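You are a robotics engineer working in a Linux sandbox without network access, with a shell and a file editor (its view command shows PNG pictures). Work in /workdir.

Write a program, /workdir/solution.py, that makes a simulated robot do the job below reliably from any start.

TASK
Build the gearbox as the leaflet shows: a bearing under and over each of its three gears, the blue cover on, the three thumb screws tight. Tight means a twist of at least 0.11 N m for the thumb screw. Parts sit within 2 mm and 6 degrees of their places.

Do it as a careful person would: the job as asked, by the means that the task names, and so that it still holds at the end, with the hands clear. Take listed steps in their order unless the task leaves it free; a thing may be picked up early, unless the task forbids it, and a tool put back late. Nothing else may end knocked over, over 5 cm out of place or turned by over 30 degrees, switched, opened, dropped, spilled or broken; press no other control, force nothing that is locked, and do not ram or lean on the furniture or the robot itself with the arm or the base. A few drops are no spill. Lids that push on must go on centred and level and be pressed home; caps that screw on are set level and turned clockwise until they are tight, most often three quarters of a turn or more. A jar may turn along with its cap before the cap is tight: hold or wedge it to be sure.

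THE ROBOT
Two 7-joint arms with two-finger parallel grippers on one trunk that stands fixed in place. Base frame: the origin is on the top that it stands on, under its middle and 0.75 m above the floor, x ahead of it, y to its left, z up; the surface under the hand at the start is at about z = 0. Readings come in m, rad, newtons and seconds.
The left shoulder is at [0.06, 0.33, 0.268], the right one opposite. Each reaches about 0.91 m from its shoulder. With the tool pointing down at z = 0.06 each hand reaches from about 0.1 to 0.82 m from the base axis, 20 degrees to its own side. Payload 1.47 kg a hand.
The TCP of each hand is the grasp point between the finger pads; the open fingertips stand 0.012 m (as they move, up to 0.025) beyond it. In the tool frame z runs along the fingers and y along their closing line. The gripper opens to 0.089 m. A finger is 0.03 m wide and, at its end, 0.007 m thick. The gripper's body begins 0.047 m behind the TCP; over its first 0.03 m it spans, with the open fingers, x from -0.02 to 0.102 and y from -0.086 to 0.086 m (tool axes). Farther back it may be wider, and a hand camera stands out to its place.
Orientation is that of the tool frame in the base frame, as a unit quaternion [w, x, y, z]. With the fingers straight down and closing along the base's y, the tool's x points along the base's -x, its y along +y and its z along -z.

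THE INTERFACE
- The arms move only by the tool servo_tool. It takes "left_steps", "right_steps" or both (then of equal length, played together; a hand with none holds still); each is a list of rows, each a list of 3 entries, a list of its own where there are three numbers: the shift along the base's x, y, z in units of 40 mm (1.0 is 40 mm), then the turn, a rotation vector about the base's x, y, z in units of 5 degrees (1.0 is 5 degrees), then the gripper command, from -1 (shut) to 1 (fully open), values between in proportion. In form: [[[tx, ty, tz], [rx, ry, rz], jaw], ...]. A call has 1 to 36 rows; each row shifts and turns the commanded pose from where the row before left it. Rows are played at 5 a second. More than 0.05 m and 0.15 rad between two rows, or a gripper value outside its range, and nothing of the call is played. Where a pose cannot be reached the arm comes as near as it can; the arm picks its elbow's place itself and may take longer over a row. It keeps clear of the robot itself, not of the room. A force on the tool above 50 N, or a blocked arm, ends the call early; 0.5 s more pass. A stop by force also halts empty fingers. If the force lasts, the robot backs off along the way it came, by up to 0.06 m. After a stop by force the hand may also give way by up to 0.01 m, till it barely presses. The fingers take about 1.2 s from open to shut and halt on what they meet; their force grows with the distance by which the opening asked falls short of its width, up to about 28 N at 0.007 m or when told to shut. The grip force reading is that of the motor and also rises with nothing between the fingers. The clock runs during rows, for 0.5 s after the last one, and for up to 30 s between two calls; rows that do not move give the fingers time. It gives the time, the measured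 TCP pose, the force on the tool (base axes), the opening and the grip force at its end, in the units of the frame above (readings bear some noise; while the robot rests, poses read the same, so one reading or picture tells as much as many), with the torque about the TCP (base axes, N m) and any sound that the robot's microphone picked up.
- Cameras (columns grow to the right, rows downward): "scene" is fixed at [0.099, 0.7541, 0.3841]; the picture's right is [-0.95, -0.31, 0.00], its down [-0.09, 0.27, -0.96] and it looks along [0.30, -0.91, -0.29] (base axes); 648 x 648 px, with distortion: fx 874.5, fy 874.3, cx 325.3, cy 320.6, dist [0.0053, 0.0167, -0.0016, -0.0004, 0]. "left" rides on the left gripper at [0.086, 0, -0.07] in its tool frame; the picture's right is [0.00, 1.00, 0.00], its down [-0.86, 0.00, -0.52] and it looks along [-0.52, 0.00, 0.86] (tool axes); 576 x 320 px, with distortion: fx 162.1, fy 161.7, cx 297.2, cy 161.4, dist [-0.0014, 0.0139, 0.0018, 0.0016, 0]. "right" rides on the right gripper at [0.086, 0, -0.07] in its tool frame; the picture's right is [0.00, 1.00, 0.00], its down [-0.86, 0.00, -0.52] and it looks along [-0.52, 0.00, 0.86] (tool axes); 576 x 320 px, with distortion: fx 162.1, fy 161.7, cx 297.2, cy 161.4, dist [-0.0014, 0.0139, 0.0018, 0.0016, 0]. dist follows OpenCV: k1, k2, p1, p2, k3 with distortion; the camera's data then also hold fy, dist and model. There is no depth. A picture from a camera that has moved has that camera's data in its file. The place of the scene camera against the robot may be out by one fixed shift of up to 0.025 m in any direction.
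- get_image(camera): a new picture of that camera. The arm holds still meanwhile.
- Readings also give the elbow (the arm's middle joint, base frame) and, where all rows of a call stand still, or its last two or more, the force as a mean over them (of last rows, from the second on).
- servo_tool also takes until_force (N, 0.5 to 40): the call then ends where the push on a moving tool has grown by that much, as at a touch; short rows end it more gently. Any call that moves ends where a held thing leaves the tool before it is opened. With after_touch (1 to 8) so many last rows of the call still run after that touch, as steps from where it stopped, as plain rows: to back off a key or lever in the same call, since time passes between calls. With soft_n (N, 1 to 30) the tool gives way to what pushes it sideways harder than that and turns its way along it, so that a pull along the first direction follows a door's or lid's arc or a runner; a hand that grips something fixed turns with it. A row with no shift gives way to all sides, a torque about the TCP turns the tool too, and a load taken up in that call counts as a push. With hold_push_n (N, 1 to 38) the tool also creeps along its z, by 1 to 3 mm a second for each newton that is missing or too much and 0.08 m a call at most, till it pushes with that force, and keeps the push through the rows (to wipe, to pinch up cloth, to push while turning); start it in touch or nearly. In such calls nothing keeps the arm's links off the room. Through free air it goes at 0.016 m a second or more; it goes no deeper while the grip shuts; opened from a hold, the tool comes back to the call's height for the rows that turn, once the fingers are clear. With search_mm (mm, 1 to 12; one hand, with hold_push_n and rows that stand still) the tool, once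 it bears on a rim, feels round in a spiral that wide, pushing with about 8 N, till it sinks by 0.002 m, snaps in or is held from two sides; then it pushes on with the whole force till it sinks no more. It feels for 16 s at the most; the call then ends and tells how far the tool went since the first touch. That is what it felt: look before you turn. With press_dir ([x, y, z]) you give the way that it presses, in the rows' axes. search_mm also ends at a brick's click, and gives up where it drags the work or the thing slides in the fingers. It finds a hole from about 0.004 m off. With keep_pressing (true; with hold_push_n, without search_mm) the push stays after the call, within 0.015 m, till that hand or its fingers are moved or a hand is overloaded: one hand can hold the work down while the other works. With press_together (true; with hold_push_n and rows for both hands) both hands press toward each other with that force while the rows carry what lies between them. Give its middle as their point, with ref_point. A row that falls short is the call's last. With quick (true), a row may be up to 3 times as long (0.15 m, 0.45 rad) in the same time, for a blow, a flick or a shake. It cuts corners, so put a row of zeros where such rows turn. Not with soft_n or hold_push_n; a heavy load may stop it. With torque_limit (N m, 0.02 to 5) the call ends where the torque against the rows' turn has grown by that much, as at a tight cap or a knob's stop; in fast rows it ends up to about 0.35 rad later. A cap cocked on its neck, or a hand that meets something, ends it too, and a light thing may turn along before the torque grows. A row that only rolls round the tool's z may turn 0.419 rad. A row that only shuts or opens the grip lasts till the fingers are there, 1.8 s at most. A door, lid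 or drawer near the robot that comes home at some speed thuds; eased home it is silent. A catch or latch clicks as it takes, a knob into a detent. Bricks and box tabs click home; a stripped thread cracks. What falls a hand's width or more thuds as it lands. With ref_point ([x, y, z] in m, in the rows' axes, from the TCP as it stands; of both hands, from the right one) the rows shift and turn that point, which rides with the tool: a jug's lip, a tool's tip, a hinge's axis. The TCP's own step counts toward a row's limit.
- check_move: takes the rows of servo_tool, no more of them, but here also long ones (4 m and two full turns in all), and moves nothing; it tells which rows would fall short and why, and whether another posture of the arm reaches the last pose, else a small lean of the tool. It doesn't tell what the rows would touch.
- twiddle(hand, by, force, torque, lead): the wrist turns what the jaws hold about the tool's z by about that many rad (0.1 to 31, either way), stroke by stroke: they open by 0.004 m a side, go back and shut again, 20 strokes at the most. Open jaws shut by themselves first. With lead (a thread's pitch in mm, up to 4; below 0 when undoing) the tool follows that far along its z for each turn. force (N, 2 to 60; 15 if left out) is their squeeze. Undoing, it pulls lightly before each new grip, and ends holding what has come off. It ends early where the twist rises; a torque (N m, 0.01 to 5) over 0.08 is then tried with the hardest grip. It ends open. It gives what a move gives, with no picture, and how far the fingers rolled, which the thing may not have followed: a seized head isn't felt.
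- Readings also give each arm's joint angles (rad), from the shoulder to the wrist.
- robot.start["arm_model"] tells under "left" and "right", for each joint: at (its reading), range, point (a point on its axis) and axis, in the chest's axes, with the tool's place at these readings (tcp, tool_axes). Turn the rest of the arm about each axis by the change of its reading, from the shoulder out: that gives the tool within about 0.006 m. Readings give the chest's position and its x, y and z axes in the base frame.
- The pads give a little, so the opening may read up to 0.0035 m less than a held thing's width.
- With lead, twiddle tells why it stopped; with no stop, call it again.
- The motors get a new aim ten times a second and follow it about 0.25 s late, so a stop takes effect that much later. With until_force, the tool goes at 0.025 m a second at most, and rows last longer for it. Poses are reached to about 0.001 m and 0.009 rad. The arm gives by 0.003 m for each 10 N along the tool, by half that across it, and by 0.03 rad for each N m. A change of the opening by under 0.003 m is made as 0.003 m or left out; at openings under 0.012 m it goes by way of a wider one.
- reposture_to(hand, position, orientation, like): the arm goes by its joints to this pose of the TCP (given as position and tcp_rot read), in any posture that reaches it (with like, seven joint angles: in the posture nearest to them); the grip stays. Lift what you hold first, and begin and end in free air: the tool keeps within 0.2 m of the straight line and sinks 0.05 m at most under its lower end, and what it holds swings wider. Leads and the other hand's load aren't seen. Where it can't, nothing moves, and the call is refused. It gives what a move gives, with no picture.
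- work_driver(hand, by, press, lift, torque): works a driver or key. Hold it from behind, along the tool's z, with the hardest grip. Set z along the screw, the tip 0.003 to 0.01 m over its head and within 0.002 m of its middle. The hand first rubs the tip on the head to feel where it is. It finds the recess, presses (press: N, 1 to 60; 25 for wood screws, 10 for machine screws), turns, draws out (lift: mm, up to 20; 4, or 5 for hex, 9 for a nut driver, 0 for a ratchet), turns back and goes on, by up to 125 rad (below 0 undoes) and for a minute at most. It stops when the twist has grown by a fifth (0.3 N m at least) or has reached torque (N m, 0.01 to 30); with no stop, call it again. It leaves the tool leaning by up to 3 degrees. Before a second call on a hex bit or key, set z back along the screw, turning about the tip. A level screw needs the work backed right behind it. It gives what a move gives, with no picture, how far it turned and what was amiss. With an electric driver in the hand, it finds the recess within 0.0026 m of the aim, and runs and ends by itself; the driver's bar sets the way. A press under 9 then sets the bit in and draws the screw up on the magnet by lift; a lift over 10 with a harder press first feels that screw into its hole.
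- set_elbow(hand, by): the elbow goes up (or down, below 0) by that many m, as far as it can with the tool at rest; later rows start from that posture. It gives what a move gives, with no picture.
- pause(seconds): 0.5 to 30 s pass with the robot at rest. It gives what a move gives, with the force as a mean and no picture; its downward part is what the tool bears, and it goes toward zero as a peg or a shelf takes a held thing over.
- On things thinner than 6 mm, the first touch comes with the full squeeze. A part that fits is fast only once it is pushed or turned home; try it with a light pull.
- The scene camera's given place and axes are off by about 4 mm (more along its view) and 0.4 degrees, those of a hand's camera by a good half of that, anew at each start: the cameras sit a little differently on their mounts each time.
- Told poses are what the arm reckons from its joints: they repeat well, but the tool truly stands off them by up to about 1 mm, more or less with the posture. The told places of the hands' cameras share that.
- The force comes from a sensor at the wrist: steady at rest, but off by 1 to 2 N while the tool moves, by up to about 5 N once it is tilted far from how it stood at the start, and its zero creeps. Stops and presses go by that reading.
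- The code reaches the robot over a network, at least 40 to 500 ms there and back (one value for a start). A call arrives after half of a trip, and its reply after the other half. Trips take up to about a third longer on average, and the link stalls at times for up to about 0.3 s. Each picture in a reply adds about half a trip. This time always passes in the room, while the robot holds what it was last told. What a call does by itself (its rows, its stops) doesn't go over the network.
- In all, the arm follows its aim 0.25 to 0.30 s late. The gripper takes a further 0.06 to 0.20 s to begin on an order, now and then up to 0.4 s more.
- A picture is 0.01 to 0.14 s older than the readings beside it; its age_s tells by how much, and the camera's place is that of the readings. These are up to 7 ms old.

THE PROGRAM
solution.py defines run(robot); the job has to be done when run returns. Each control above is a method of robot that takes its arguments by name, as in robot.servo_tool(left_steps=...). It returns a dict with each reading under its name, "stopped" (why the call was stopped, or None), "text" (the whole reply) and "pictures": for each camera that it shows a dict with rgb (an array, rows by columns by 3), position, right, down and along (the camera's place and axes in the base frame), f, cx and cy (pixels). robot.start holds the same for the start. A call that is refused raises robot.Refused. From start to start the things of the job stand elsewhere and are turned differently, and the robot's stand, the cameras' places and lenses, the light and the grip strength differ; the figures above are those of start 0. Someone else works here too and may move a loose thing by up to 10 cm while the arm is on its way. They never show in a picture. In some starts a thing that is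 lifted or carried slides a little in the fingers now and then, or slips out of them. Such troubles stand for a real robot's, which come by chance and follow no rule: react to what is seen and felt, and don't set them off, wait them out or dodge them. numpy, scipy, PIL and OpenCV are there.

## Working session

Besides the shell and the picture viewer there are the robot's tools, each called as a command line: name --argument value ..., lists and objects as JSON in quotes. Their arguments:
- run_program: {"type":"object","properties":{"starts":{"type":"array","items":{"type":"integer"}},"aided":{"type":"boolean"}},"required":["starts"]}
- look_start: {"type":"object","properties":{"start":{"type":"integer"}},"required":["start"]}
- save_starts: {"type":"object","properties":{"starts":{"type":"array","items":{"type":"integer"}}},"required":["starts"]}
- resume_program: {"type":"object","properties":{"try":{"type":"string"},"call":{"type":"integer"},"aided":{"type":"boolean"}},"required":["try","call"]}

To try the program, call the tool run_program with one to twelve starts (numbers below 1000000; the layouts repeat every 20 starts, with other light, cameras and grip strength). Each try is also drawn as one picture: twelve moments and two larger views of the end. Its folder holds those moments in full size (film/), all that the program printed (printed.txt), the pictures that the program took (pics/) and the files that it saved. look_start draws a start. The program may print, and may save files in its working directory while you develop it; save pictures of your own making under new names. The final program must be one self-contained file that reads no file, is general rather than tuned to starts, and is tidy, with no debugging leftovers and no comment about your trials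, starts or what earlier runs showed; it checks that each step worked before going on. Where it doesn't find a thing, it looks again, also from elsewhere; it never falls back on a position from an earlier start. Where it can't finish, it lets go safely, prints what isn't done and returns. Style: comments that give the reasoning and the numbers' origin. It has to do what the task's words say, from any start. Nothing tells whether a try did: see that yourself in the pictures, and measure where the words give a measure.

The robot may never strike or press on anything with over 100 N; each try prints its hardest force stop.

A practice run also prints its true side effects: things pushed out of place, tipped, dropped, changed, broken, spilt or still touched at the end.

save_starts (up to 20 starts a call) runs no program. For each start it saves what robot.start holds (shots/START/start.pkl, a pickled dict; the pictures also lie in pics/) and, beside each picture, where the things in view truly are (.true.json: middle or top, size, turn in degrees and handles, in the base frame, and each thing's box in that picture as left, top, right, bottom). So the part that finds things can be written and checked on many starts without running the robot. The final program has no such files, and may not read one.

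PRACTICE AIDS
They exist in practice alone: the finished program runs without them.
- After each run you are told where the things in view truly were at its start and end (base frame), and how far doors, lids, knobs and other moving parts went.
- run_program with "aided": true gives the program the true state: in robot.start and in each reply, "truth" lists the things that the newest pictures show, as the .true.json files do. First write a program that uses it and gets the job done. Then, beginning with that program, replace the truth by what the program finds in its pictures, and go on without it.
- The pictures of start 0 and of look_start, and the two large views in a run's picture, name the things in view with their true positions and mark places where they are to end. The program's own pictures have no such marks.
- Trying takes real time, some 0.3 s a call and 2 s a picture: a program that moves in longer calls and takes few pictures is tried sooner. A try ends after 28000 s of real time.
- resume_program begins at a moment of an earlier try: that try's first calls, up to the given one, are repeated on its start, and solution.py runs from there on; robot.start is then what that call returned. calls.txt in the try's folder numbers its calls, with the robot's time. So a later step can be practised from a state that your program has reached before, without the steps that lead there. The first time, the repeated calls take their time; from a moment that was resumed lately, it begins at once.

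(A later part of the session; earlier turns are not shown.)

run_program --starts '[201,202,203,205,206,207,208]'

```text
start 201: the program ran to its end; ended at 1997 s after 1227 calls; force stops 0; side effects: none; picture: runs/025_start201/film.png
truly, at the start (base frame, m): large bearing middle [0.265, 0.205, 0.028], turned -90.0 degrees; large bearing middle [0.265, 0.265, 0.028], turned -90.0 degrees; small bearing middle [0.265, -0.05, 0.028], turned -90.0 degrees; small bearing middle [0.265, -0.1, 0.028], turned -90.0 degrees; small bearing middle [0.325, -0.05, 0.028], turned -90.0 degrees; small bearing middle [0.325, -0.1, 0.028], turned -90.0 degrees; differential gear middle [0.268, 0.328, 0.033], turned -26.0 degrees; idler shaft middle [0.217, 0.066, 0.028], turned -162.0 degrees; idler gear middle [0.218, 0.19, 0.021], turned -121.0 degrees; top shaft middle [0.351, 0.358, 0.022], turned -177.0 degrees; gearbox cover middle [0.422, -0.089, 0.032], turned -90.0 degrees; thumb screw middle [0.132, 0.257, 0.008], turned 55.0 degrees; thumb screw middle [0.452, 0.273, 0.024], turned 69.0 degrees; thumb screw middle [0.457, 0.195, 0.024], turned -135.0 degrees; gearbox leaflet middle [0.626, 0.08, 0.133], turned -91.0 degrees; lower gearbox half middle [0.35, 0.081, 0.023], turned -90.0 degrees
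truly, at the end (base frame, m): differential gear middle [0.351, 0.102, 0.036], turned -42.0 degrees; top shaft middle [0.35, 0.039, 0.042], turned 137.0 degrees; gearbox cover middle [0.351, 0.08, 0.045], turned -91.0 degrees; thumb screw middle [0.383, 0.044, 0.04], turned -39.0 degrees; thumb screw middle [0.317, 0.045, 0.04], turned -59.0 degrees; thumb screw middle [0.351, 0.14, 0.04], turned -145.0 degrees; gear grease tub middle [0.61, -0.47, 0.015], turned -85.0 degrees; copper grease tub middle [0.595, -0.535, 0.015], turned -100.0 degrees
Trying again: the thumb screw slipped out of the fingers
The gearbox is built, and its three screws are tight.
calls 1227 sim 1996.7 wall 3225 cpu 162 {'servo_tool': 1463, 'get_image': 115, 'check_move': 75, 'reposture_to': 39, 'twiddle': 1316}

start 202: the program ran to its end; ended at 1835 s after 1076 calls; force stops 0; side effects: none; picture: runs/025_start202/film.png
truly, at the start (base frame, m): large bearing middle [0.265, 0.055, 0.028], turned -90.0 degrees; large bearing middle [0.265, 0.115, 0.028], turned -90.0 degrees; small bearing middle [0.265, -0.2, 0.028], turned -90.0 degrees; small bearing middle [0.265, -0.25, 0.028], turned -90.0 degrees; small bearing middle [0.325, -0.2, 0.028], turned -90.0 degrees; small bearing middle [0.325, -0.25, 0.028], turned -90.0 degrees; differential gear middle [0.368, 0.216, 0.017], turned -138.0 degrees; idler shaft middle [0.421, -0.142, 0.028], turned 5.0 degrees; idler gear middle [0.309, 0.085, 0.021], turned 113.0 degrees; top shaft middle [0.266, 0.183, 0.038], turned -118.0 degrees; gearbox cover middle [0.42, -0.29, 0.032], turned 57.0 degrees; thumb screw middle [0.276, -0.106, 0.024], turned -151.0 degrees; thumb screw middle [0.282, -0.164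, 0.024], turned 154.0 degrees; thumb screw middle [0.221, -0.136, 0.024], turned 125.0 degrees; lower gearbox half middle [0.35, -0.069, 0.023], turned -90.0 degrees; gearbox parts board middle [0.35, -0.075, 0.015], turned -90.0 degrees
truly, at the end (base frame, m): large bearing middle [0.351, -0.047, 0.04], turned -92.0 degrees; small bearing middle [0.348, -0.11, 0.039], turned -80.0 degrees; small bearing middle [0.349, -0.086, 0.04], turned -62.0 degrees; differential gear middle [0.351, -0.047, 0.036], turned -170.0 degrees; idler shaft middle [0.349, -0.086, 0.031], turned 5.0 degrees; idler gear middle [0.35, -0.086, 0.031], turned 97.0 degrees; top shaft middle [0.348, -0.11, 0.042], turned -134.0 degrees; gearbox cover middle [0.35, -0.068, 0.045], turned -92.0 degrees; thumb screw middle [0.352, -0.009, 0.04], turned 134.0 degrees; thumb screw middle [0.316, -0.104, 0.04], turned 138.0 degrees; thumb screw middle [0.382, -0.106, 0.04], turned 45.0 degrees; gear grease tub middle [0.61, -0.62, 0.015], turned -85.0 degrees
The gearbox is built, and its three screws are tight.
calls 1076 sim 1835.1 wall 3071 cpu 95 {'servo_tool': 1496, 'get_image': 99, 'check_move': 70, 'reposture_to': 34, 'twiddle': 1211}

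start 203: the program ran to its end; ended at 1699 s after 1040 calls; force stops 0; side effects: none; picture: runs/025_start203/film.png
truly, at the start (base frame, m): large bearing middle [0.265, 0.055, 0.028], turned -90.0 degrees; large bearing middle [0.265, 0.115, 0.028], turned -90.0 degrees; small bearing middle [0.265, -0.2, 0.028], turned -90.0 degrees; small bearing middle [0.265, -0.25, 0.028], turned -90.0 degrees; small bearing middle [0.325, -0.2, 0.028], turned -90.0 degrees; small bearing middle [0.325, -0.25, 0.028], turned -90.0 degrees; differential gear middle [0.188, -0.044, 0.018], turned 29.0 degrees; idler shaft middle [0.211, 0.031, 0.028], turned -154.0 degrees; idler gear middle [0.35, 0.158, 0.021], turned 148.0 degrees; top shaft middle [0.369, 0.219, 0.022], turned 21.0 degrees; gearbox cover middle [0.422, -0.239, 0.032], turned -90.0 degrees; thumb screw middle [0.231, 0.116, 0.024], turned -18.0 degrees; thumb screw middle [0.397, 0.093, 0.024], turned 25.0 degrees; thumb screw middle [0.246, 0.154, 0.024], turned -148.0 degrees; gearbox leaflet middle [0.625, -0.112, 0.133], turned -89.0 degrees; lower gearbox half middle [0.35, -0.069, 0.023], turned -90.0 degrees
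truly, at the end (base frame, m): differential gear middle [0.351, -0.047, 0.036], turned -52.0 degrees; top shaft middle [0.348, -0.109, 0.042], turned -10.0 degrees; gearbox cover middle [0.35, -0.068, 0.045], turned -92.0 degrees; thumb screw middle [0.315, -0.103, 0.04], turned 124.0 degrees; thumb screw middle [0.352, -0.009, 0.04], turned 104.0 degrees; thumb screw middle [0.381, -0.106, 0.04], turned 17.0 degrees; gear grease tub middle [0.61, -0.62, 0.015], turned -85.0 degrees
The gearbox is built, and its three screws are tight.
calls 1040 sim 1699.3 wall 3039 cpu 87 {'servo_tool': 1337, 'get_image': 82, 'check_move': 41, 'reposture_to': 35, 'twiddle': 1391}

start 205: the program ran to its end; ended at 1671 s after 1010 calls; force stops 0; side effects: none; picture: runs/025_start205/film.png
truly, at the start (base frame, m): large bearing middle [0.265, 0.205, 0.028], turned -90.0 degrees; large bearing middle [0.265, 0.265, 0.028], turned -90.0 degrees; small bearing middle [0.265, -0.05, 0.028], turned -90.0 degrees; small bearing middle [0.265, -0.1, 0.028], turned -90.0 degrees; small bearing middle [0.325, -0.05, 0.028], turned -90.0 degrees; small bearing middle [0.325, -0.1, 0.028], turned -90.0 degrees; differential gear middle [0.295, 0.356, 0.019], turned 123.0 degrees; idler shaft middle [0.226, 0.095, 0.028], turned 37.0 degrees; idler gear middle [0.373, 0.276, 0.021], turned -64.0 degrees; top shaft middle [0.378, 0.186, 0.038], turned 99.0 degrees; gearbox cover middle [0.394, -0.163, 0.032], turned -90.0 degrees; thumb screw middle [0.192, 0.248, 0.008], turned 1.0 degrees; thumb screw middle [0.23, 0.16, 0.024], turned 175.0 degrees; thumb screw middle [0.424, 0.266, 0.024], turned 143.0 degrees; lower gearbox half middle [0.35, 0.081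, 0.023], turned -90.0 degrees; gearbox parts board middle [0.35, 0.075, 0.015], turned -90.0 degrees
truly, at the end (base frame, m): differential gear middle [0.351, 0.102, 0.036], turned 100.0 degrees; top shaft middle [0.349, 0.039, 0.042], turned 83.0 degrees; gearbox cover middle [0.35, 0.08, 0.045], turned -91.0 degrees; thumb screw middle [0.383, 0.044, 0.04], turned 63.0 degrees; thumb screw middle [0.351, 0.14, 0.04], turned -166.0 degrees; thumb screw middle [0.317, 0.045, 0.04], turned 169.0 degrees; gear grease tub middle [0.61, -0.47, 0.015], turned -85.0 degrees; copper grease tub middle [0.595, -0.535, 0.015], turned -100.0 degrees
The gearbox is built, and its three screws are tight.
calls 1010 sim 1670.9 wall 2831 cpu 83 {'servo_tool': 1233, 'get_image': 81, 'check_move': 42, 'reposture_to': 31, 'twiddle': 1342}

start 206: the program ran to its end; ended at 1770 s after 1077 calls; force stops 0; side effects: none; picture: runs/025_start206/film.png
truly, at the start (base frame, m): large bearing middle [0.265, 0.055, 0.028], turned -90.0 degrees; large bearing middle [0.265, 0.115, 0.028], turned -90.0 degrees; small bearing middle [0.265, -0.2, 0.028], turned -90.0 degrees; small bearing middle [0.265, -0.25, 0.028], turned -90.0 degrees; small bearing middle [0.325, -0.2, 0.028], turned -90.0 degrees; small bearing middle [0.325, -0.25, 0.028], turned -90.0 degrees; differential gear middle [0.275, 0.2, 0.02], turned -171.0 degrees; idler shaft middle [0.476, 0.131, 0.028], turned -42.0 degrees; idler gear middle [0.215, 0.102, 0.021], turned 66.0 degrees; top shaft middle [0.193, 0.015, 0.022], turned 95.0 degrees; gearbox cover middle [0.422, -0.239, 0.032], turned -90.0 degrees; thumb screw middle [0.315, 0.068, 0.024], turned -151.0 degrees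; thumb screw middle [0.182, -0.17, 0.008], turned 145.0 degrees; thumb screw middle [0.221, -0.109, 0.024], turned 13.0 degrees; lower gearbox half middle [0.35, -0.069, 0.023], turned -90.0 degrees; gearbox parts board middle [0.35, -0.075, 0.015], turned -90.0 degrees
truly, at the end (base frame, m): differential gear middle [0.351, -0.047, 0.036], turned 147.0 degrees; top shaft middle [0.348, -0.11, 0.042], turned 63.0 degrees; gearbox cover middle [0.35, -0.068, 0.045], turned -92.0 degrees; thumb screw middle [0.316, -0.103, 0.04], turned 141.0 degrees; thumb screw middle [0.382, -0.106, 0.04], turned 40.0 degrees; thumb screw middle [0.352, -0.009, 0.04], turned 71.0 degrees; gear grease tub middle [0.61, -0.62, 0.015], turned -85.0 degrees
The gearbox is built, and its three screws are tight.
calls 1075 sim 1770.1 wall 3156 cpu 100 {'servo_tool': 1415, 'get_image': 84, 'check_move': 46, 'reposture_to': 41, 'set_elbow': 1, 'twiddle': 1400}

start 207: the program ran to its end; ended at 2009 s after 1248 calls; force stops 0; side effects: none; picture: runs/025_start207/film.png
truly, at the start (base frame, m): large bearing middle [0.265, 0.155, 0.028], turned -90.0 degrees; large bearing middle [0.265, 0.215, 0.028], turned -90.0 degrees; small bearing middle [0.265, -0.1, 0.028], turned -90.0 degrees; small bearing middle [0.265, -0.15, 0.028], turned -90.0 degrees; small bearing middle [0.325, -0.1, 0.028], turned -90.0 degrees; small bearing middle [0.325, -0.15, 0.028], turned -90.0 degrees; differential gear middle [0.212, -0.087, 0.033], turned -8.0 degrees; idler shaft middle [0.197, 0.265, 0.012], turned 54.0 degrees; idler gear middle [0.18, 0.225, 0.005], turned 99.0 degrees; top shaft middle [0.465, 0.247, 0.038], turned -3.0 degrees; gearbox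 cover middle [0.422, -0.139, 0.032], turned -90.0 degrees; thumb screw middle [0.429, 0.12, 0.024], turned 36.0 degrees; thumb screw middle [0.475, 0.181, 0.024], turned 115.0 degrees; thumb screw middle [0.183, 0.166, 0.008], turned 148.0 degrees; lower gearbox half middle [0.35, 0.031, 0.023], turned -90.0 degrees; gearbox parts board middle [0.35, 0.025, 0.015], turned -90.0 degrees
truly, at the end (base frame, m): differential gear middle [0.351, 0.053, 0.036], turned 20.0 degrees; top shaft middle [0.349, -0.01, 0.042], turned -50.0 degrees; gearbox cover middle [0.35, 0.031, 0.045], turned -92.0 degrees; thumb screw middle [0.352, 0.091, 0.04], turned 27.0 degrees; thumb screw middle [0.316, -0.004, 0.04], turned -150.0 degrees; thumb screw middle [0.382, -0.006, 0.04], turned 142.0 degrees; gear grease tub middle [0.61, -0.52, 0.015], turned -85.0 degrees; copper grease tub middle [0.595, -0.585, 0.015], turned -100.0 degrees
Trying again: the fingers met something beside the thumb screw
Trying again: the fingers met something beside the thumb screw
The gearbox is built, and its three screws are tight.
calls 1248 sim 2009.1 wall 3364 cpu 117 {'servo_tool': 1747, 'get_image': 99, 'check_move': 60, 'reposture_to': 33, 'twiddle': 1245}

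start 208: the program ran to its end; ended at 2279 s after 1306 calls; force stops 0; side effects: none; picture: runs/025_start208/film.png
truly, at the start (base frame, m): large bearing middle [0.265, 0.205, 0.028], turned -90.0 degrees; large bearing middle [0.265, 0.265, 0.028], turned -90.0 degrees; small bearing middle [0.265, -0.05, 0.028], turned -90.0 degrees; small bearing middle [0.265, -0.1, 0.028], turned -90.0 degrees; small bearing middle [0.325, -0.05, 0.028], turned -90.0 degrees; small bearing middle [0.325, -0.1, 0.028], turned -90.0 degrees; differential gear middle [0.195, -0.023, 0.02], turned 120.0 degrees; idler shaft middle [0.39, 0.262, 0.028], turned 132.0 degrees; idler gear middle [0.255, 0.35, 0.005], turned 83.0 degrees; top shaft middle [0.418, 0.014, 0.038], turned -116.0 degrees; gearbox cover middle [0.414, -0.127, 0.032], turned 65.0 degrees; thumb screw middle [0.452, 0.003, 0.024], turned 109.0 degrees; thumb screw middle [0.332, 0.33, 0.024], turned 65.0 degrees; thumb screw middle [0.288, 0.141, 0.024], turned -113.0 degrees; lower gearbox half middle [0.35, 0.081, 0.023], turned -90.0 degrees; gearbox leaflet middle [0.611, 0.03, 0.133], turned -90.0 degrees
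truly, at the end (base frame, m): differential gear middle [0.35, 0.103, 0.036], turned 149.0 degrees; top shaft middle [0.347, 0.04, 0.042], turned -119.0 degrees; gearbox cover middle [0.35, 0.081, 0.045], turned -92.0 degrees; thumb screw middle [0.315, 0.047, 0.04], turned 162.0 degrees; thumb screw middle [0.381, 0.044, 0.04], turned 28.0 degrees; thumb screw middle [0.352, 0.141, 0.04], turned -156.0 degrees; gear grease tub middle [0.61, -0.47, 0.015], turned -85.0 degrees; copper grease tub middle [0.595, -0.535, 0.015], turned -100.0 degrees
Trying again: thumb screw 1 has not stayed in its place
The gearbox is built, and its three screws are tight.
calls 1306 sim 2279.0 wall 3376 cpu 130 {'servo_tool': 1665, 'get_image': 138, 'check_move': 96, 'reposture_to': 47, 'twiddle': 1244}
```

```bash
cd /workdir; grep -n -B5 -A8 "SETBACK" runs/025_start207/trace.txt | cut -c1-200; echo ======; grep -n -B14 -A24 "SETBACK" runs/025_start208/trace.txt | cut -c1-200; echo =====;  grep -n -B5 -A24 "SETBACK" runs/025_start201/trace.txt | cut -c1-200; echo; grep -h "examined thumb screw.* 0.22\]" runs/02*/trace.txt | wc -l;  grep -h "examined thumb screw" runs/02*/trace.txt | wc -l; grep -h -A2 "plan thumb screw.* 4 \[" runs/0*/trace.txt | cut -c1-150
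```

```text
177-#854 t1119 examined thumb screw [-167.45  140.88    8.  ] [0.56 0.83 0.  ] 0.63 True moved 0.07 [848, 851, 854]
178-#854 t1119 found thumb screw 3 [-167.45  140.88    8.  ] [0.56 0.83 0.  ] 0.63
179-#854 t1119 no plan thumb screw 0 0
180-#868 t1140 plan thumb screw right 4.8 0 pick [0. 0.]/-124 place [0. 0.]/120 14.0 4 [ 0.    0.   19.01]
181-#870 t1142 take thumb screw [0.22 0.34 0.  ] 0.63 0.63 True
182:#872 t1146 SETBACK the fingers met something beside the thumb screw [-172.2   133.1    48.66]
183-#878 t1154 seated thumb screw [-0.2  -0.19 -0.46] 0.73
184-#884 t1159 seated thumb screw [-0.22 -0.03 -0.34] 0.81
185-#893 t1170 examined thumb screw [-170.77  126.12    8.  ] [0.6 0.8 0. ] 0.62 True moved 15.13 [887, 890, 893]
186-#893 t1170 found thumb screw 3 [-170.77  126.12    8.  ] [0.6 0.8 0. ] 0.62
187-#893 t1170 no plan thumb screw 0 0
188-#906 t1190 plan thumb screw right 8.72 0 pick [0. 0.]/-127 place [0. 0.]/120 14.0 4 [ 0.    0.   19.01]
189-#908 t1192 take thumb screw [0.49 0.34 0.  ] 0.66 0.62 True
190:#910 t1196 SETBACK the fingers met something beside the thumb screw [-176.6   118.53   48.66]
191-#916 t1204 seated thumb screw [ 0.02  0.08 -0.22] 0.74
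192-#922 t1210 seated thumb screw [-0.11 -0.13 -0.44] 0.82
193-#931 t1220 examined thumb screw [-170.3   125.57    8.  ] [0.59 0.81 0.  ] 0.63 True moved 0.73 [925, 928, 931]
194-#931 t1220 found thumb screw 3 [-170.3   125.57    8.  ] [0.59 0.81 0.  ] 0.63
195-#931 t1220 no plan thumb screw 0 0
196-#955 t1258 plan thumb screw right 9.5 1 pick [0. 0.]/54 place [0. 0.]/-60 14.0 4 [-10.     0.    19.01]
197-#957 t1260 take thumb screw [-0.51 -0.35  0.  ] 0.75 0.63 True
198-#963 t1269 gripped 4.5 [0.12 0.18 0.24] [0.3, 0.4, -1.1]
======
161-#768 t1085 no plan thumb screw 12 2
162-#784 t1115 plan thumb screw right 4.24 0 pick [0. 0.]/-24 place [0. 0.]/-120 14.0 4 [ 0.    0.   19.01]
163-#786 t1118 take thumb screw [-0.86 -0.06  0.  ] 0.55 0.48 True
164-#791 t1126 gripped 4.4 [-0.14  0.14 -0.55] [0.9, 0.3, 0.0]
165-#807 t1152 examined thumb screw [-40.38 100.2   24.  ] [0.51 0.86 0.  ] 0.5 True moved 0.63 [801, 804, 807]
166-#807 t1152 found thumb screw 1 [-40.38 100.2   24.  ] [0.51 0.86 0.  ] 0.5
167-#823 t1177 plan thumb screw left 4.01 0 pick [-39.  23.]/60 place [ 22. -39.]/30 26.0 16 [-10.     0.    20.95]
168-#825 t1180 take thumb screw [-0.2   0.11  0.  ] 0.59 0.5 True
169-#829 t1186 gripped 15.6 [ 0.23  0.02 -0.03] [-1.5, -0.9, -1.3]
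170-#832 t1193 load thumb screw 15.6 [0.57 0.67] [ 0.15 -0.63 -1.68] True
171-#832 t1193 housing [ 0.68  0.14 29.  ] -0.68 0.68 True
172-#838 t1203   feel probe 0 [ 0.5  -0.42 -0.62] [-1.5, -1.2, -1.1] 15.6
173-#851 t1221 seated thumb screw [0.42 0.27 0.14] 0.07
174-#860 t1234 seated thumb screw [-0.06  1.    0.2 ] 0.07
175:#860 t1234 SETBACK thumb screw 1 has not stayed in its place [-13.48  63.11  79.86]
176-#866 t1241 seated thumb screw [ 0.29  0.15 -0.08] 0.1
177-#875 t1253 seated thumb screw [0.38 0.14 0.2 ] 0.08
178-#881 t1261 seated thumb screw [-0.22  0.07 -0.17] 0.16
179-#890 t1276 seated thumb screw [-0.28  0.9   0.27] 0.07
180-#896 t1282 seated thumb screw [-0.11  0.2  -0.06] -0.02
181-#905 t1297 seated thumb screw [ 0.77  0.02 -0.8 ] 0.03
182-#927 t1321 stock [-13.48  63.11  79.86] 1 [908, 927] 
183-      thumb screw [-89.86  42.23  24.  ] [0.99 0.12 0.  ] 0.45
184-#936 t1345 examined thumb screw [-89.87  42.67  24.  ] [0.99 0.12 0.  ] 0.51 True moved 0.44 [930, 933, 936]
185-#942 t1352 seated cover [-0.16 -0.79  0.27] 0.76
186-#951 t1365 examined thumb screw [-89.89  42.96  24.  ] [0.99 0.16 0.  ] 0.53 True moved 0.29 [945, 948, 951]
187-#951 t1365 found thumb screw 1 [-89.89  42.96  24.  ] [0.99 0.16 0.  ] 0.53
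188-#951 t1365 no plan thumb screw 0 0
189-#959 t1380 plan thumb screw left 5.43 0 pick [0. 0.]/-171 place [0. 0.]/-120 26.0 16 [-7.    0.   19.45]
190-#961 t1383 take thumb screw [ 0.7  -0.37  0.  ] 0.59 0.53 True
191-#967 t1393 gripped 15.6 [ 0.21  0.45 -0.69] [-1.8, -1.8, -0.9]
192-#983 t1416 examined thumb screw [39.59 99.96 24.  ] [0.51 0.86 0.  ] 0.55 True moved 1.2 [977, 980, 983]
193-#983 t1416 found thumb screw 1 [39.59 99.96 24.  ] [0.51 0.86 0.  ] 0.55
194-#988 t1423 plan thumb screw left 2.96 0 pick [-39.  23.]/59 place [ 22. -39.]/29 26.0 16 [-10.     0.    20.95]
195-#990 t1426 take thumb screw [ 0.41 -0.24  0.  ] 0.59 0.55 True
196-#996 t1435 gripped 15.6 [-0.07 -0.57  0.07] [-1.3, -2.0, -0.5]
197-#999 t1442 load thumb screw 15.6 [0.64 0.71] [-0.11 -0.18  0.02] True
198-#999 t1442 housing [ 0.64 -0.46 29.  ] -0.17 0.69 True
199-#1005 t1452   feel probe 0 [ 0.58 -0.04 -0.06] [-1.5, -1.6, -0.9] 15.6
=====
150-#792 t1012 no plan thumb screw 0 0
151-#796 t1022 plan thumb screw left 2.68 0 pick [0. 0.]/63 place [0. 0.]/90 14.0 4 [-10.     0.    19.01]
152-#798 t1024 take thumb screw [-0.28 -0.07  0.  ] 0.64 0.54 True
153-#804 t1033 gripped 4.3 [ 0.41 -0.72 -0.66] [1.0, -0.1, -1.1]
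154-   #806 servo_tool: stopped in row 5 (left hand): the held thing left the tool; the commanded pose is now the measured one
155:#806 t1037 SETBACK the thumb screw slipped out of the fingers [99.79 61.69 59.26]
156-#812 t1044 seated thumb screw [-0.22 -0.11 -0.05] -0.02
157-#825 t1059 seated thumb screw [-0.45  1.18  0.11] 0.01
158-#831 t1066 seated thumb screw [-0.41 -0.05  0.03] 0.01
159-#840 t1079 seated thumb screw [0.73 0.54 0.15] 0.02
160-#846 t1086 seated thumb screw [-0.1  -0.04 -0.07] 0.04
161-#855 t1101 seated thumb screw [ 0.72 -0.06 -0.08] 0.04
162-#873 t1118 stock [99.79 61.69 59.26] 1 [858, 873] 
163-      thumb screw [98.85 75.9  24.  ] [0.02 1.   0.  ] 0.49
164-#882 t1144 examined thumb screw [98.87 76.08 24.  ] [0.02 1.   0.  ] 0.55 True moved 0.19 [876, 879, 882]
165-#888 t1151 seated cover [-0.46 -0.54  0.28] 0.74
166-#901 t1166 examined thumb screw [98.87 75.9  24.  ] [0.01 1.   0.  ] 0.56 True moved 0.18 [891, 894, 901]
167-#901 t1166 found thumb screw 1 [98.87 75.9  24.  ] [0.01 1.   0.  ] 0.56
168-#908 t1176 plan thumb screw left 2.81 0 pick [-60.   1.]/89 place [29. -8.]/75 26.0 16 [-10.     0.    20.95]
169-#910 t1178 take thumb screw [0.01 0.79 0.  ] 0.57 0.56 True
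170-#916 t1187 gripped 15.8 [-0.05  0.43 -0.28] [2.0, 1.1, -0.5]
171-#919 t1194 load thumb screw 15.5 [0.57 0.59] [ 0.1  -1.01 -1.31] True
172-#919 t1194 housing [-0.21 -0.03 29.  ] -0.19 0.65 True
173-#922 t1200   feel probe 0 [-0.2  -0.33 -0.62] [1.0, 0.2, -1.4] 15.5
174-#934 t1214 seated thumb screw [ 0.27  0.16 -0.39] 0.6
175-#934 t1214 === checkpoint 12
176-#943 t1226 examined thumb screw [ 16.08 173.79  24.  ] [0.61 0.79 0.  ] 0.53 True moved 0.23 [937, 940, 943]
177-#943 t1226 found thumb screw 2 [ 16.08 173.79  24.  ] [0.61 0.79 0.  ] 0.53
178-#950 t1235 plan thumb screw left 2.82 0 pick [-24.  18.]/-128 place [ 15. -58.]/-165 26.0 16 [10.    0.   20.95]
179-#952 t1238 take thumb screw [0.47 0.23 0.  ] 0.46 0.53 True

3
223
#401 t667 plan thumb screw left 0.51 0 pick [0. 0.]/63 place [0. 0.]/60 14.0 4 [-10.     0.    19.01]
#403 t672 take thumb screw [ 0.76 -0.43  0.  ] 0.56 0.61 True
#409 t680 gripped 4.4 [ 0.27 -0.24  0.51] [0.1, 0.1, 0.5]
--
#533 t934 plan thumb screw left 3.69 0 pick [-15.  26.]/-150 place [ 30. -52.]/-150 14.0 4 [-12.     0.    16.51]
#535 t942 take thumb screw [0.03 0.01 0.  ] 0.6 0.55 True
#539 t951 gripped 4.4 [ 0.15 -0.06  0.1 ] [-0.3, 1.8, -0.3]
--
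#466 t737 plan thumb screw right 0.85 0 pick [0. 0.]/-94 place [0. 0.]/-90 14.0 4 [ 0.    0.   19.01]
   #467 servo_tool: hardest press of base, trunk or arm so far: 84 N
#468 t746 take thumb screw [0.05 0.81 0.  ] 0.6 0.63 True
--
#430 t767 plan thumb screw right 1.53 0 pick [0. 0.]/-26 place [0. 0.]/-30 14.0 4 [ 0.    0.   19.01]
   #431 servo_tool: hardest press of base, trunk or arm so far: 48 N
#432 t774 take thumb screw [-0.37  0.63  0.  ] 0.53 0.52 True
--
#414 t663 plan thumb screw right 0.85 0 pick [0. 0.]/-94 place [0. 0.]/-90 14.0 4 [ 0.    0.   19.01]
#416 t669 take thumb screw [-0.13  0.85  0.  ] 0.65 0.61 True
#420 t675 gripped 4.3 [ 0.06 -0.24  0.65] [0.6, 0.0, 0.8]
--
#529 t869 plan thumb screw right 0.47 0 pick [0. 0.]/-90 place [0. 0.]/-90 14.0 4 [-10.     0.    19.01]
#531 t874 take thumb screw [-0.43  0.3   0.  ] 0.74 0.61 True
#537 t882 gripped 4.3 [ 0.29  0.53 -0.25] [0.3, -0.7, 0.0]
--
#551 t902 plan thumb screw right 0.47 0 pick [0. 0.]/-87 place [0. 0.]/-90 14.0 4 [-10.     0.    19.01]
#553 t911 take thumb screw [-0.03  0.5   0.  ] 0.69 0.55 True
#559 t919 gripped 4.3 [ 0.32 -0.33 -0.55] [0.5, -0.7, 0.4]
--
#573 t939 plan thumb screw right 0.47 0 pick [0. 0.]/-89 place [0. 0.]/-90 14.0 4 [-10.     0.    19.01]
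#575 t948 take thumb screw [-0.01  0.36  0.  ] 0.71 0.55 True
#582 t958 gripped 4.3 [ 0.95 -0.04 -0.21] [0.3, -0.5, 0.6]
--
#598 t980 plan thumb screw right 0.47 0 pick [0. 0.]/-88 place [0. 0.]/-90 14.0 4 [-10.     0.    19.01]
#600 t989 take thumb screw [-0.68  0.22  0.  ] 0.67 0.56 True
#607 t998 gripped 4.9 [-0.49 -0.15  0.8 ] [0.3, -0.2, 0.2]
--
#621 t1018 plan thumb screw right 0.47 0 pick [0. 0.]/-87 place [0. 0.]/-90 14.0 4 [-10.     0.    19.01]
#623 t1028 take thumb screw [0.21 0.47 0.  ] 0.6 0.56 True
#626 t1033 gripped 4.3 [ 0.    0.23 -0.01] [0.4, -0.5, 0.2]
--
#640 t1053 plan thumb screw right 0.46 0 pick [0. 0.]/-87 place [0. 0.]/-90 14.0 4 [-10.     0.    19.01]
#642 t1062 take thumb screw [0.2  0.49 0.  ] 0.66 0.54 True
#646 t1069 gripped 4.3 [-0.09  0.17  0.69] [0.2, -0.6, 0.3]
--
#661 t1090 plan thumb screw right 0.47 0 pick [0. 0.]/-87 place [0. 0.]/-90 14.0 4 [-10.     0.    19.01]
#663 t1099 take thumb screw [-0.02  0.52  0.  ] 0.68 0.56 True
#667 t1105 gripped 4.3 [-0.18  0.25 -0.21] [0.0, -0.3, 0.3]
--
#681 t1125 plan thumb screw right 0.47 0 pick [0. 0.]/-93 place [0. 0.]/-90 14.0 4 [-10.     0.    19.01]
#683 t1134 take thumb screw [-0.68 -0.18  0.  ] 0.67 0.57 True
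#687 t1140 gripped 4.3 [ 0.11  0.03 -0.22] [-0.3, -0.2, 0.3]
--
#701 t1160 plan thumb screw right 0.49 0 pick [0. 0.]/-93 place [0. 0.]/-90 14.0 4 [-10.     0.    19.01]
#703 t1169 take thumb screw [-0.23  0.04  0.  ] 0.65 0.54 True
#707 t1175 gripped 4.3 [-0.37  0.07 -0.12] [-0.1, -0.5, 0.0]
--
#722 t1196 plan thumb screw right 0.46 0 pick [0. 0.]/-89 place [0. 0.]/-90 14.0 4 [-10.     0.    19.01]
#724 t1205 take thumb screw [-0.   0.4  0. ] 0.68 0.53 True
#729 t1213 gripped 4.3 [-0.05 -0.18 -0.23] [-0.1, -0.5, 0.3]
--
#743 t1233 plan thumb screw right 0.47 0 pick [0. 0.]/-88 place [0. 0.]/-90 14.0 4 [-10.     0.    19.01]
#745 t1242 take thumb screw [-0.69  0.37  0.  ] 0.67 0.55 True
#751 t1250 gripped 4.3 [ 0.18 -0.17  0.56] [-0.3, -0.5, 0.3]
--
#533 t938 plan thumb screw left 0.59 0 pick [0. 0.]/88 place [0. 0.]/90 14.0 4 [ 0.    0.   19.01]
#535 t945 take thumb screw [ 0.06 -0.21  0.  ] 0.56 0.55 True
#542 t955 gripped 4.4 [0.56 0.17 0.2 ] [-0.4, 0.1, 0.3]
--
#556 t976 plan thumb screw left 0.6 0 pick [0. 0.]/89 place [0. 0.]/90 14.0 4 [ 0.    0.   19.01]
#558 t983 take thumb screw [-0.03 -1.08  0.  ] 0.61 0.56 True
#560 t988 gripped 4.4 [0.24 0.15 0.5 ] [-0.1, 0.3, 0.2]
--
#574 t1009 plan thumb screw left 0.6 0 pick [0. 0.]/91 place [0. 0.]/90 14.0 4 [ 0.    0.   19.01]
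#576 t1016 take thumb screw [-0.51 -1.44  0.  ] 0.63 0.55 True
#582 t1025 gripped 4.4 [ 0.19  0.29 -0.1 ] [-0.1, 0.1, 0.0]
--
#596 t1046 plan thumb screw left 0.6 0 pick [0. 0.]/91 place [0. 0.]/90 14.0 4 [ 0.    0.   19.01]
#598 t1053 take thumb screw [-0.43 -1.57  0.  ] 0.61 0.56 True
#605 t1064 gripped 4.4 [ 0.24 -0.63 -0.51] [-0.3, 0.1, 0.0]
--
#619 t1085 plan thumb screw left 0.59 0 pick [0. 0.]/91 place [0. 0.]/90 14.0 4 [ 0.    0.   19.01]
#621 t1092 take thumb screw [ 0.2 -0.6  0. ] 0.59 0.57 True
#628 t1102 gripped 4.4 [-0.27  0.03 -0.05] [-0.3, 0.2, -0.2]
--
#642 t1123 plan thumb screw left 0.61 0 pick [0. 0.]/87 place [0. 0.]/90 14.0 4 [ 0.    0.   19.01]
#644 t1130 take thumb screw [-0.24 -0.82  0.  ] 0.63 0.56 True
#647 t1136 gripped 4.4 [-0.2 -0.2  0.5] [0.0, 0.1, 0.0]
--
#661 t1156 plan thumb screw left 0.6 0 pick [0. 0.]/90 place [0. 0.]/90 14.0 4 [ 0.    0.   19.01]
#663 t1163 take thumb screw [-0.43 -1.05  0.  ] 0.67 0.56 True
   #665 servo_tool: stopped in row 2 (left hand): the held thing left the tool; the commanded pose is now the measured one
--
#816 t1134 plan thumb screw right 4.42 0 pick [0. 0.]/-37 place [0. 0.]/-90 14.0 4 [-10.     0.    19.01]
#818 t1136 take thumb screw [0.34 0.75 0.  ] 0.65 0.53 True
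#824 t1145 gripped 4.4 [-0.03 -0.61 -0.09] [0.5, -0.1, 0.3]
--
#663 t841 plan thumb screw right 3.7 0 pick [0. 0.]/-94 place [0. 0.]/-120 14.0 4 [ 0.    0.   19.01]
#665 t843 take thumb screw [0.5  0.67 0.  ] 0.59 0.61 True
#668 t848 gripped 4.3 [ 0.15  0.17 -0.45] [0.2, -0.5, 0.2]
--
#807 t999 plan thumb screw left 3.17 0 pick [0. 0.]/132 place [0. 0.]/-90 14.0 4 [ 0.    0.   19.01]
#809 t1001 take thumb screw [ 0.55 -0.31  0.  ] 0.62 0.57 True
#815 t1010 gripped 4.3 [-0.3   0.01  0.55] [0.3, 0.7, -0.1]
--
#906 t1126 plan thumb screw left 8.26 4 pick [13. -8.]/59 place [-8. 13.]/-150 14.0 4 [ 0.    0.   22.01]
#908 t1128 take thumb screw [ 0.62 -0.19  0.  ] 0.66 0.57 True
#911 t1133 gripped 4.3 [ 0.26 -0.23 -0.09] [0.5, 0.7, 0.1]
--
#1706 t2378 plan thumb screw right 6.94 0 pick [52. 30.]/-60 place [-15.   0.]/-90 14.0 4 [-10.     0.    19.01]
#1708 t2381 take thumb screw [0.03 0.87 0.  ] 0.57 0.61 True
#1714 t2390 gripped 4.4 [-0.44  0.11  0.79] [0.5, 1.6, -1.3]
--
#1027 t1581 plan thumb screw right 7.23 0 pick [44. 11.]/-75 place [-26. -15.]/-60 14.0 4 [ 0.    0.   19.01]
#1029 t1584 take thumb screw [-0.01 -0.01  0.  ] 0.8 0.65 False
#1035 t1595 gripped 4.7 [ 0.57 -0.3   0.61] [0.5, 1.5, -0.4]
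--
#1082 t1668 plan thumb screw left 6.68 0 pick [ 32. -32.]/-135 place [-26.  15.]/-120 14.0 4 [ 0.    0.   19.01]
#1084 t1670 take thumb screw [-0.18 -0.19  0.  ] 0.58 0.66 True
#1091 t1683 gripped 4.7 [-0.45 -0.13 -0.09] [-0.7, 0.1, 1.6]
--
#850 t1059 plan thumb screw right 4.71 0 pick [15. -2.]/-98 place [13. -8.]/-120 14.0 4 [ 0.    0.   22.01]
#852 t1060 take thumb screw [0.03 0.2  0.  ] 0.69 0.67 True
#855 t1066 gripped 4.8 [ 0.05 -0.02  0.3 ] [-0.8, 0.3, -0.2]
--
#733 t1122 plan thumb screw right 3.34 0 pick [0. 0.]/-100 place [0. 0.]/-120 14.0 4 [ 0.    0.   19.01]
#735 t1125 take thumb screw [0.52 1.63 0.  ] 0.55 0.52 True
#741 t1135 gripped 4.5 [-0.93  0.39 -0.36] [0.1, 0.4, 0.6]
--
#872 t1351 plan thumb screw left 4.4 0 pick [-13.   4.]/-106 place [13. -8.]/-120 14.0 4 [ 0.    0.   23.51]
#874 t1354 take thumb screw [0.01 0.73 0.  ] 0.62 0.69 True
#880 t1364 gripped 0.0 [-0.19  0.44  0.75] [0.5, 0.4, 0.9]
--
#706 t901 plan thumb screw right 3.34 0 pick [0. 0.]/-101 place [0. 0.]/-120 14.0 4 [ 0.    0.   19.01]
#708 t903 take thumb screw [0.7 1.4 0. ] 0.47 0.56 True
#714 t912 gripped 4.3 [ 0.39 -0.46 -0.66] [-0.3, -0.3, -0.1]
--
#796 t1022 plan thumb screw left 2.68 0 pick [0. 0.]/63 place [0. 0.]/90 14.0 4 [-10.     0.    19.01]
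#798 t1024 take thumb screw [-0.28 -0.07  0.  ] 0.64 0.54 True
#804 t1033 gripped 4.3 [ 0.41 -0.72 -0.66] [1.0, -0.1, -1.1]
--
#708 t947 plan thumb screw right 5.58 0 pick [0. 0.]/-136 place [0. 0.]/120 14.0 4 [ 0.    0.   19.01]
#710 t949 take thumb screw [ 0.79 -0.09  0.  ] 0.6 0.59 True
#715 t957 gripped 4.3 [-0.04 -0.11  0.04] [0.0, 0.1, 0.2]
--
#824 t1119 plan thumb screw right 4.42 0 pick [0. 0.]/-37 place [0. 0.]/-90 14.0 4 [-10.     0.    19.01]
#826 t1122 take thumb screw [0.29 0.9  0.  ] 0.71 0.61 True
#829 t1127 gripped 4.3 [0.32 0.05 0.04] [0.4, 0.3, 1.3]
--
#653 t804 plan thumb screw right 3.69 0 pick [0. 0.]/-94 place [0. 0.]/-120 14.0 4 [ 0.    0.   19.01]
#655 t806 take thumb screw [-0.17  0.62  0.  ] 0.51 0.55 True
#661 t814 gripped 4.4 [-0.37 -0.44 -0.15] [0.4, 0.4, -0.5]
--
#775 t1013 plan thumb screw left 3.19 0 pick [0. 0.]/130 place [0. 0.]/-90 14.0 4 [ 0.    0.   19.01]
#777 t1015 take thumb screw [0.11 0.2  0.  ] 0.59 0.61 True
#782 t1023 gripped 4.5 [ 0.45 -0.17  0.45] [-0.1, -0.2, 0.0]
--
#868 t1140 plan thumb screw right 4.8 0 pick [0. 0.]/-124 place [0. 0.]/120 14.0 4 [ 0.    0.   19.01]
#870 t1142 take thumb screw [0.22 0.34 0.  ] 0.63 0.63 True
#872 t1146 SETBACK the fingers met something beside the thumb screw [-172.2   133.1    48.66]
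--
#906 t1190 plan thumb screw right 8.72 0 pick [0. 0.]/-127 place [0. 0.]/120 14.0 4 [ 0.    0.   19.01]
#908 t1192 take thumb screw [0.49 0.34 0.  ] 0.66 0.62 True
#910 t1196 SETBACK the fingers met something beside the thumb screw [-176.6   118.53   48.66]
--
#955 t1258 plan thumb screw right 9.5 1 pick [0. 0.]/54 place [0. 0.]/-60 14.0 4 [-10.     0.    19.01]
#957 t1260 take thumb screw [-0.51 -0.35  0.  ] 0.75 0.63 True
#963 t1269 gripped 4.5 [0.12 0.18 0.24] [0.3, 0.4, -1.1]
--
#784 t1115 plan thumb screw right 4.24 0 pick [0. 0.]/-24 place [0. 0.]/-120 14.0 4 [ 0.    0.   19.01]
#786 t1118 take thumb screw [-0.86 -0.06  0.  ] 0.55 0.48 True
#791 t1126 gripped 4.4 [-0.14  0.14 -0.55] [0.9, 0.3, 0.0]
```

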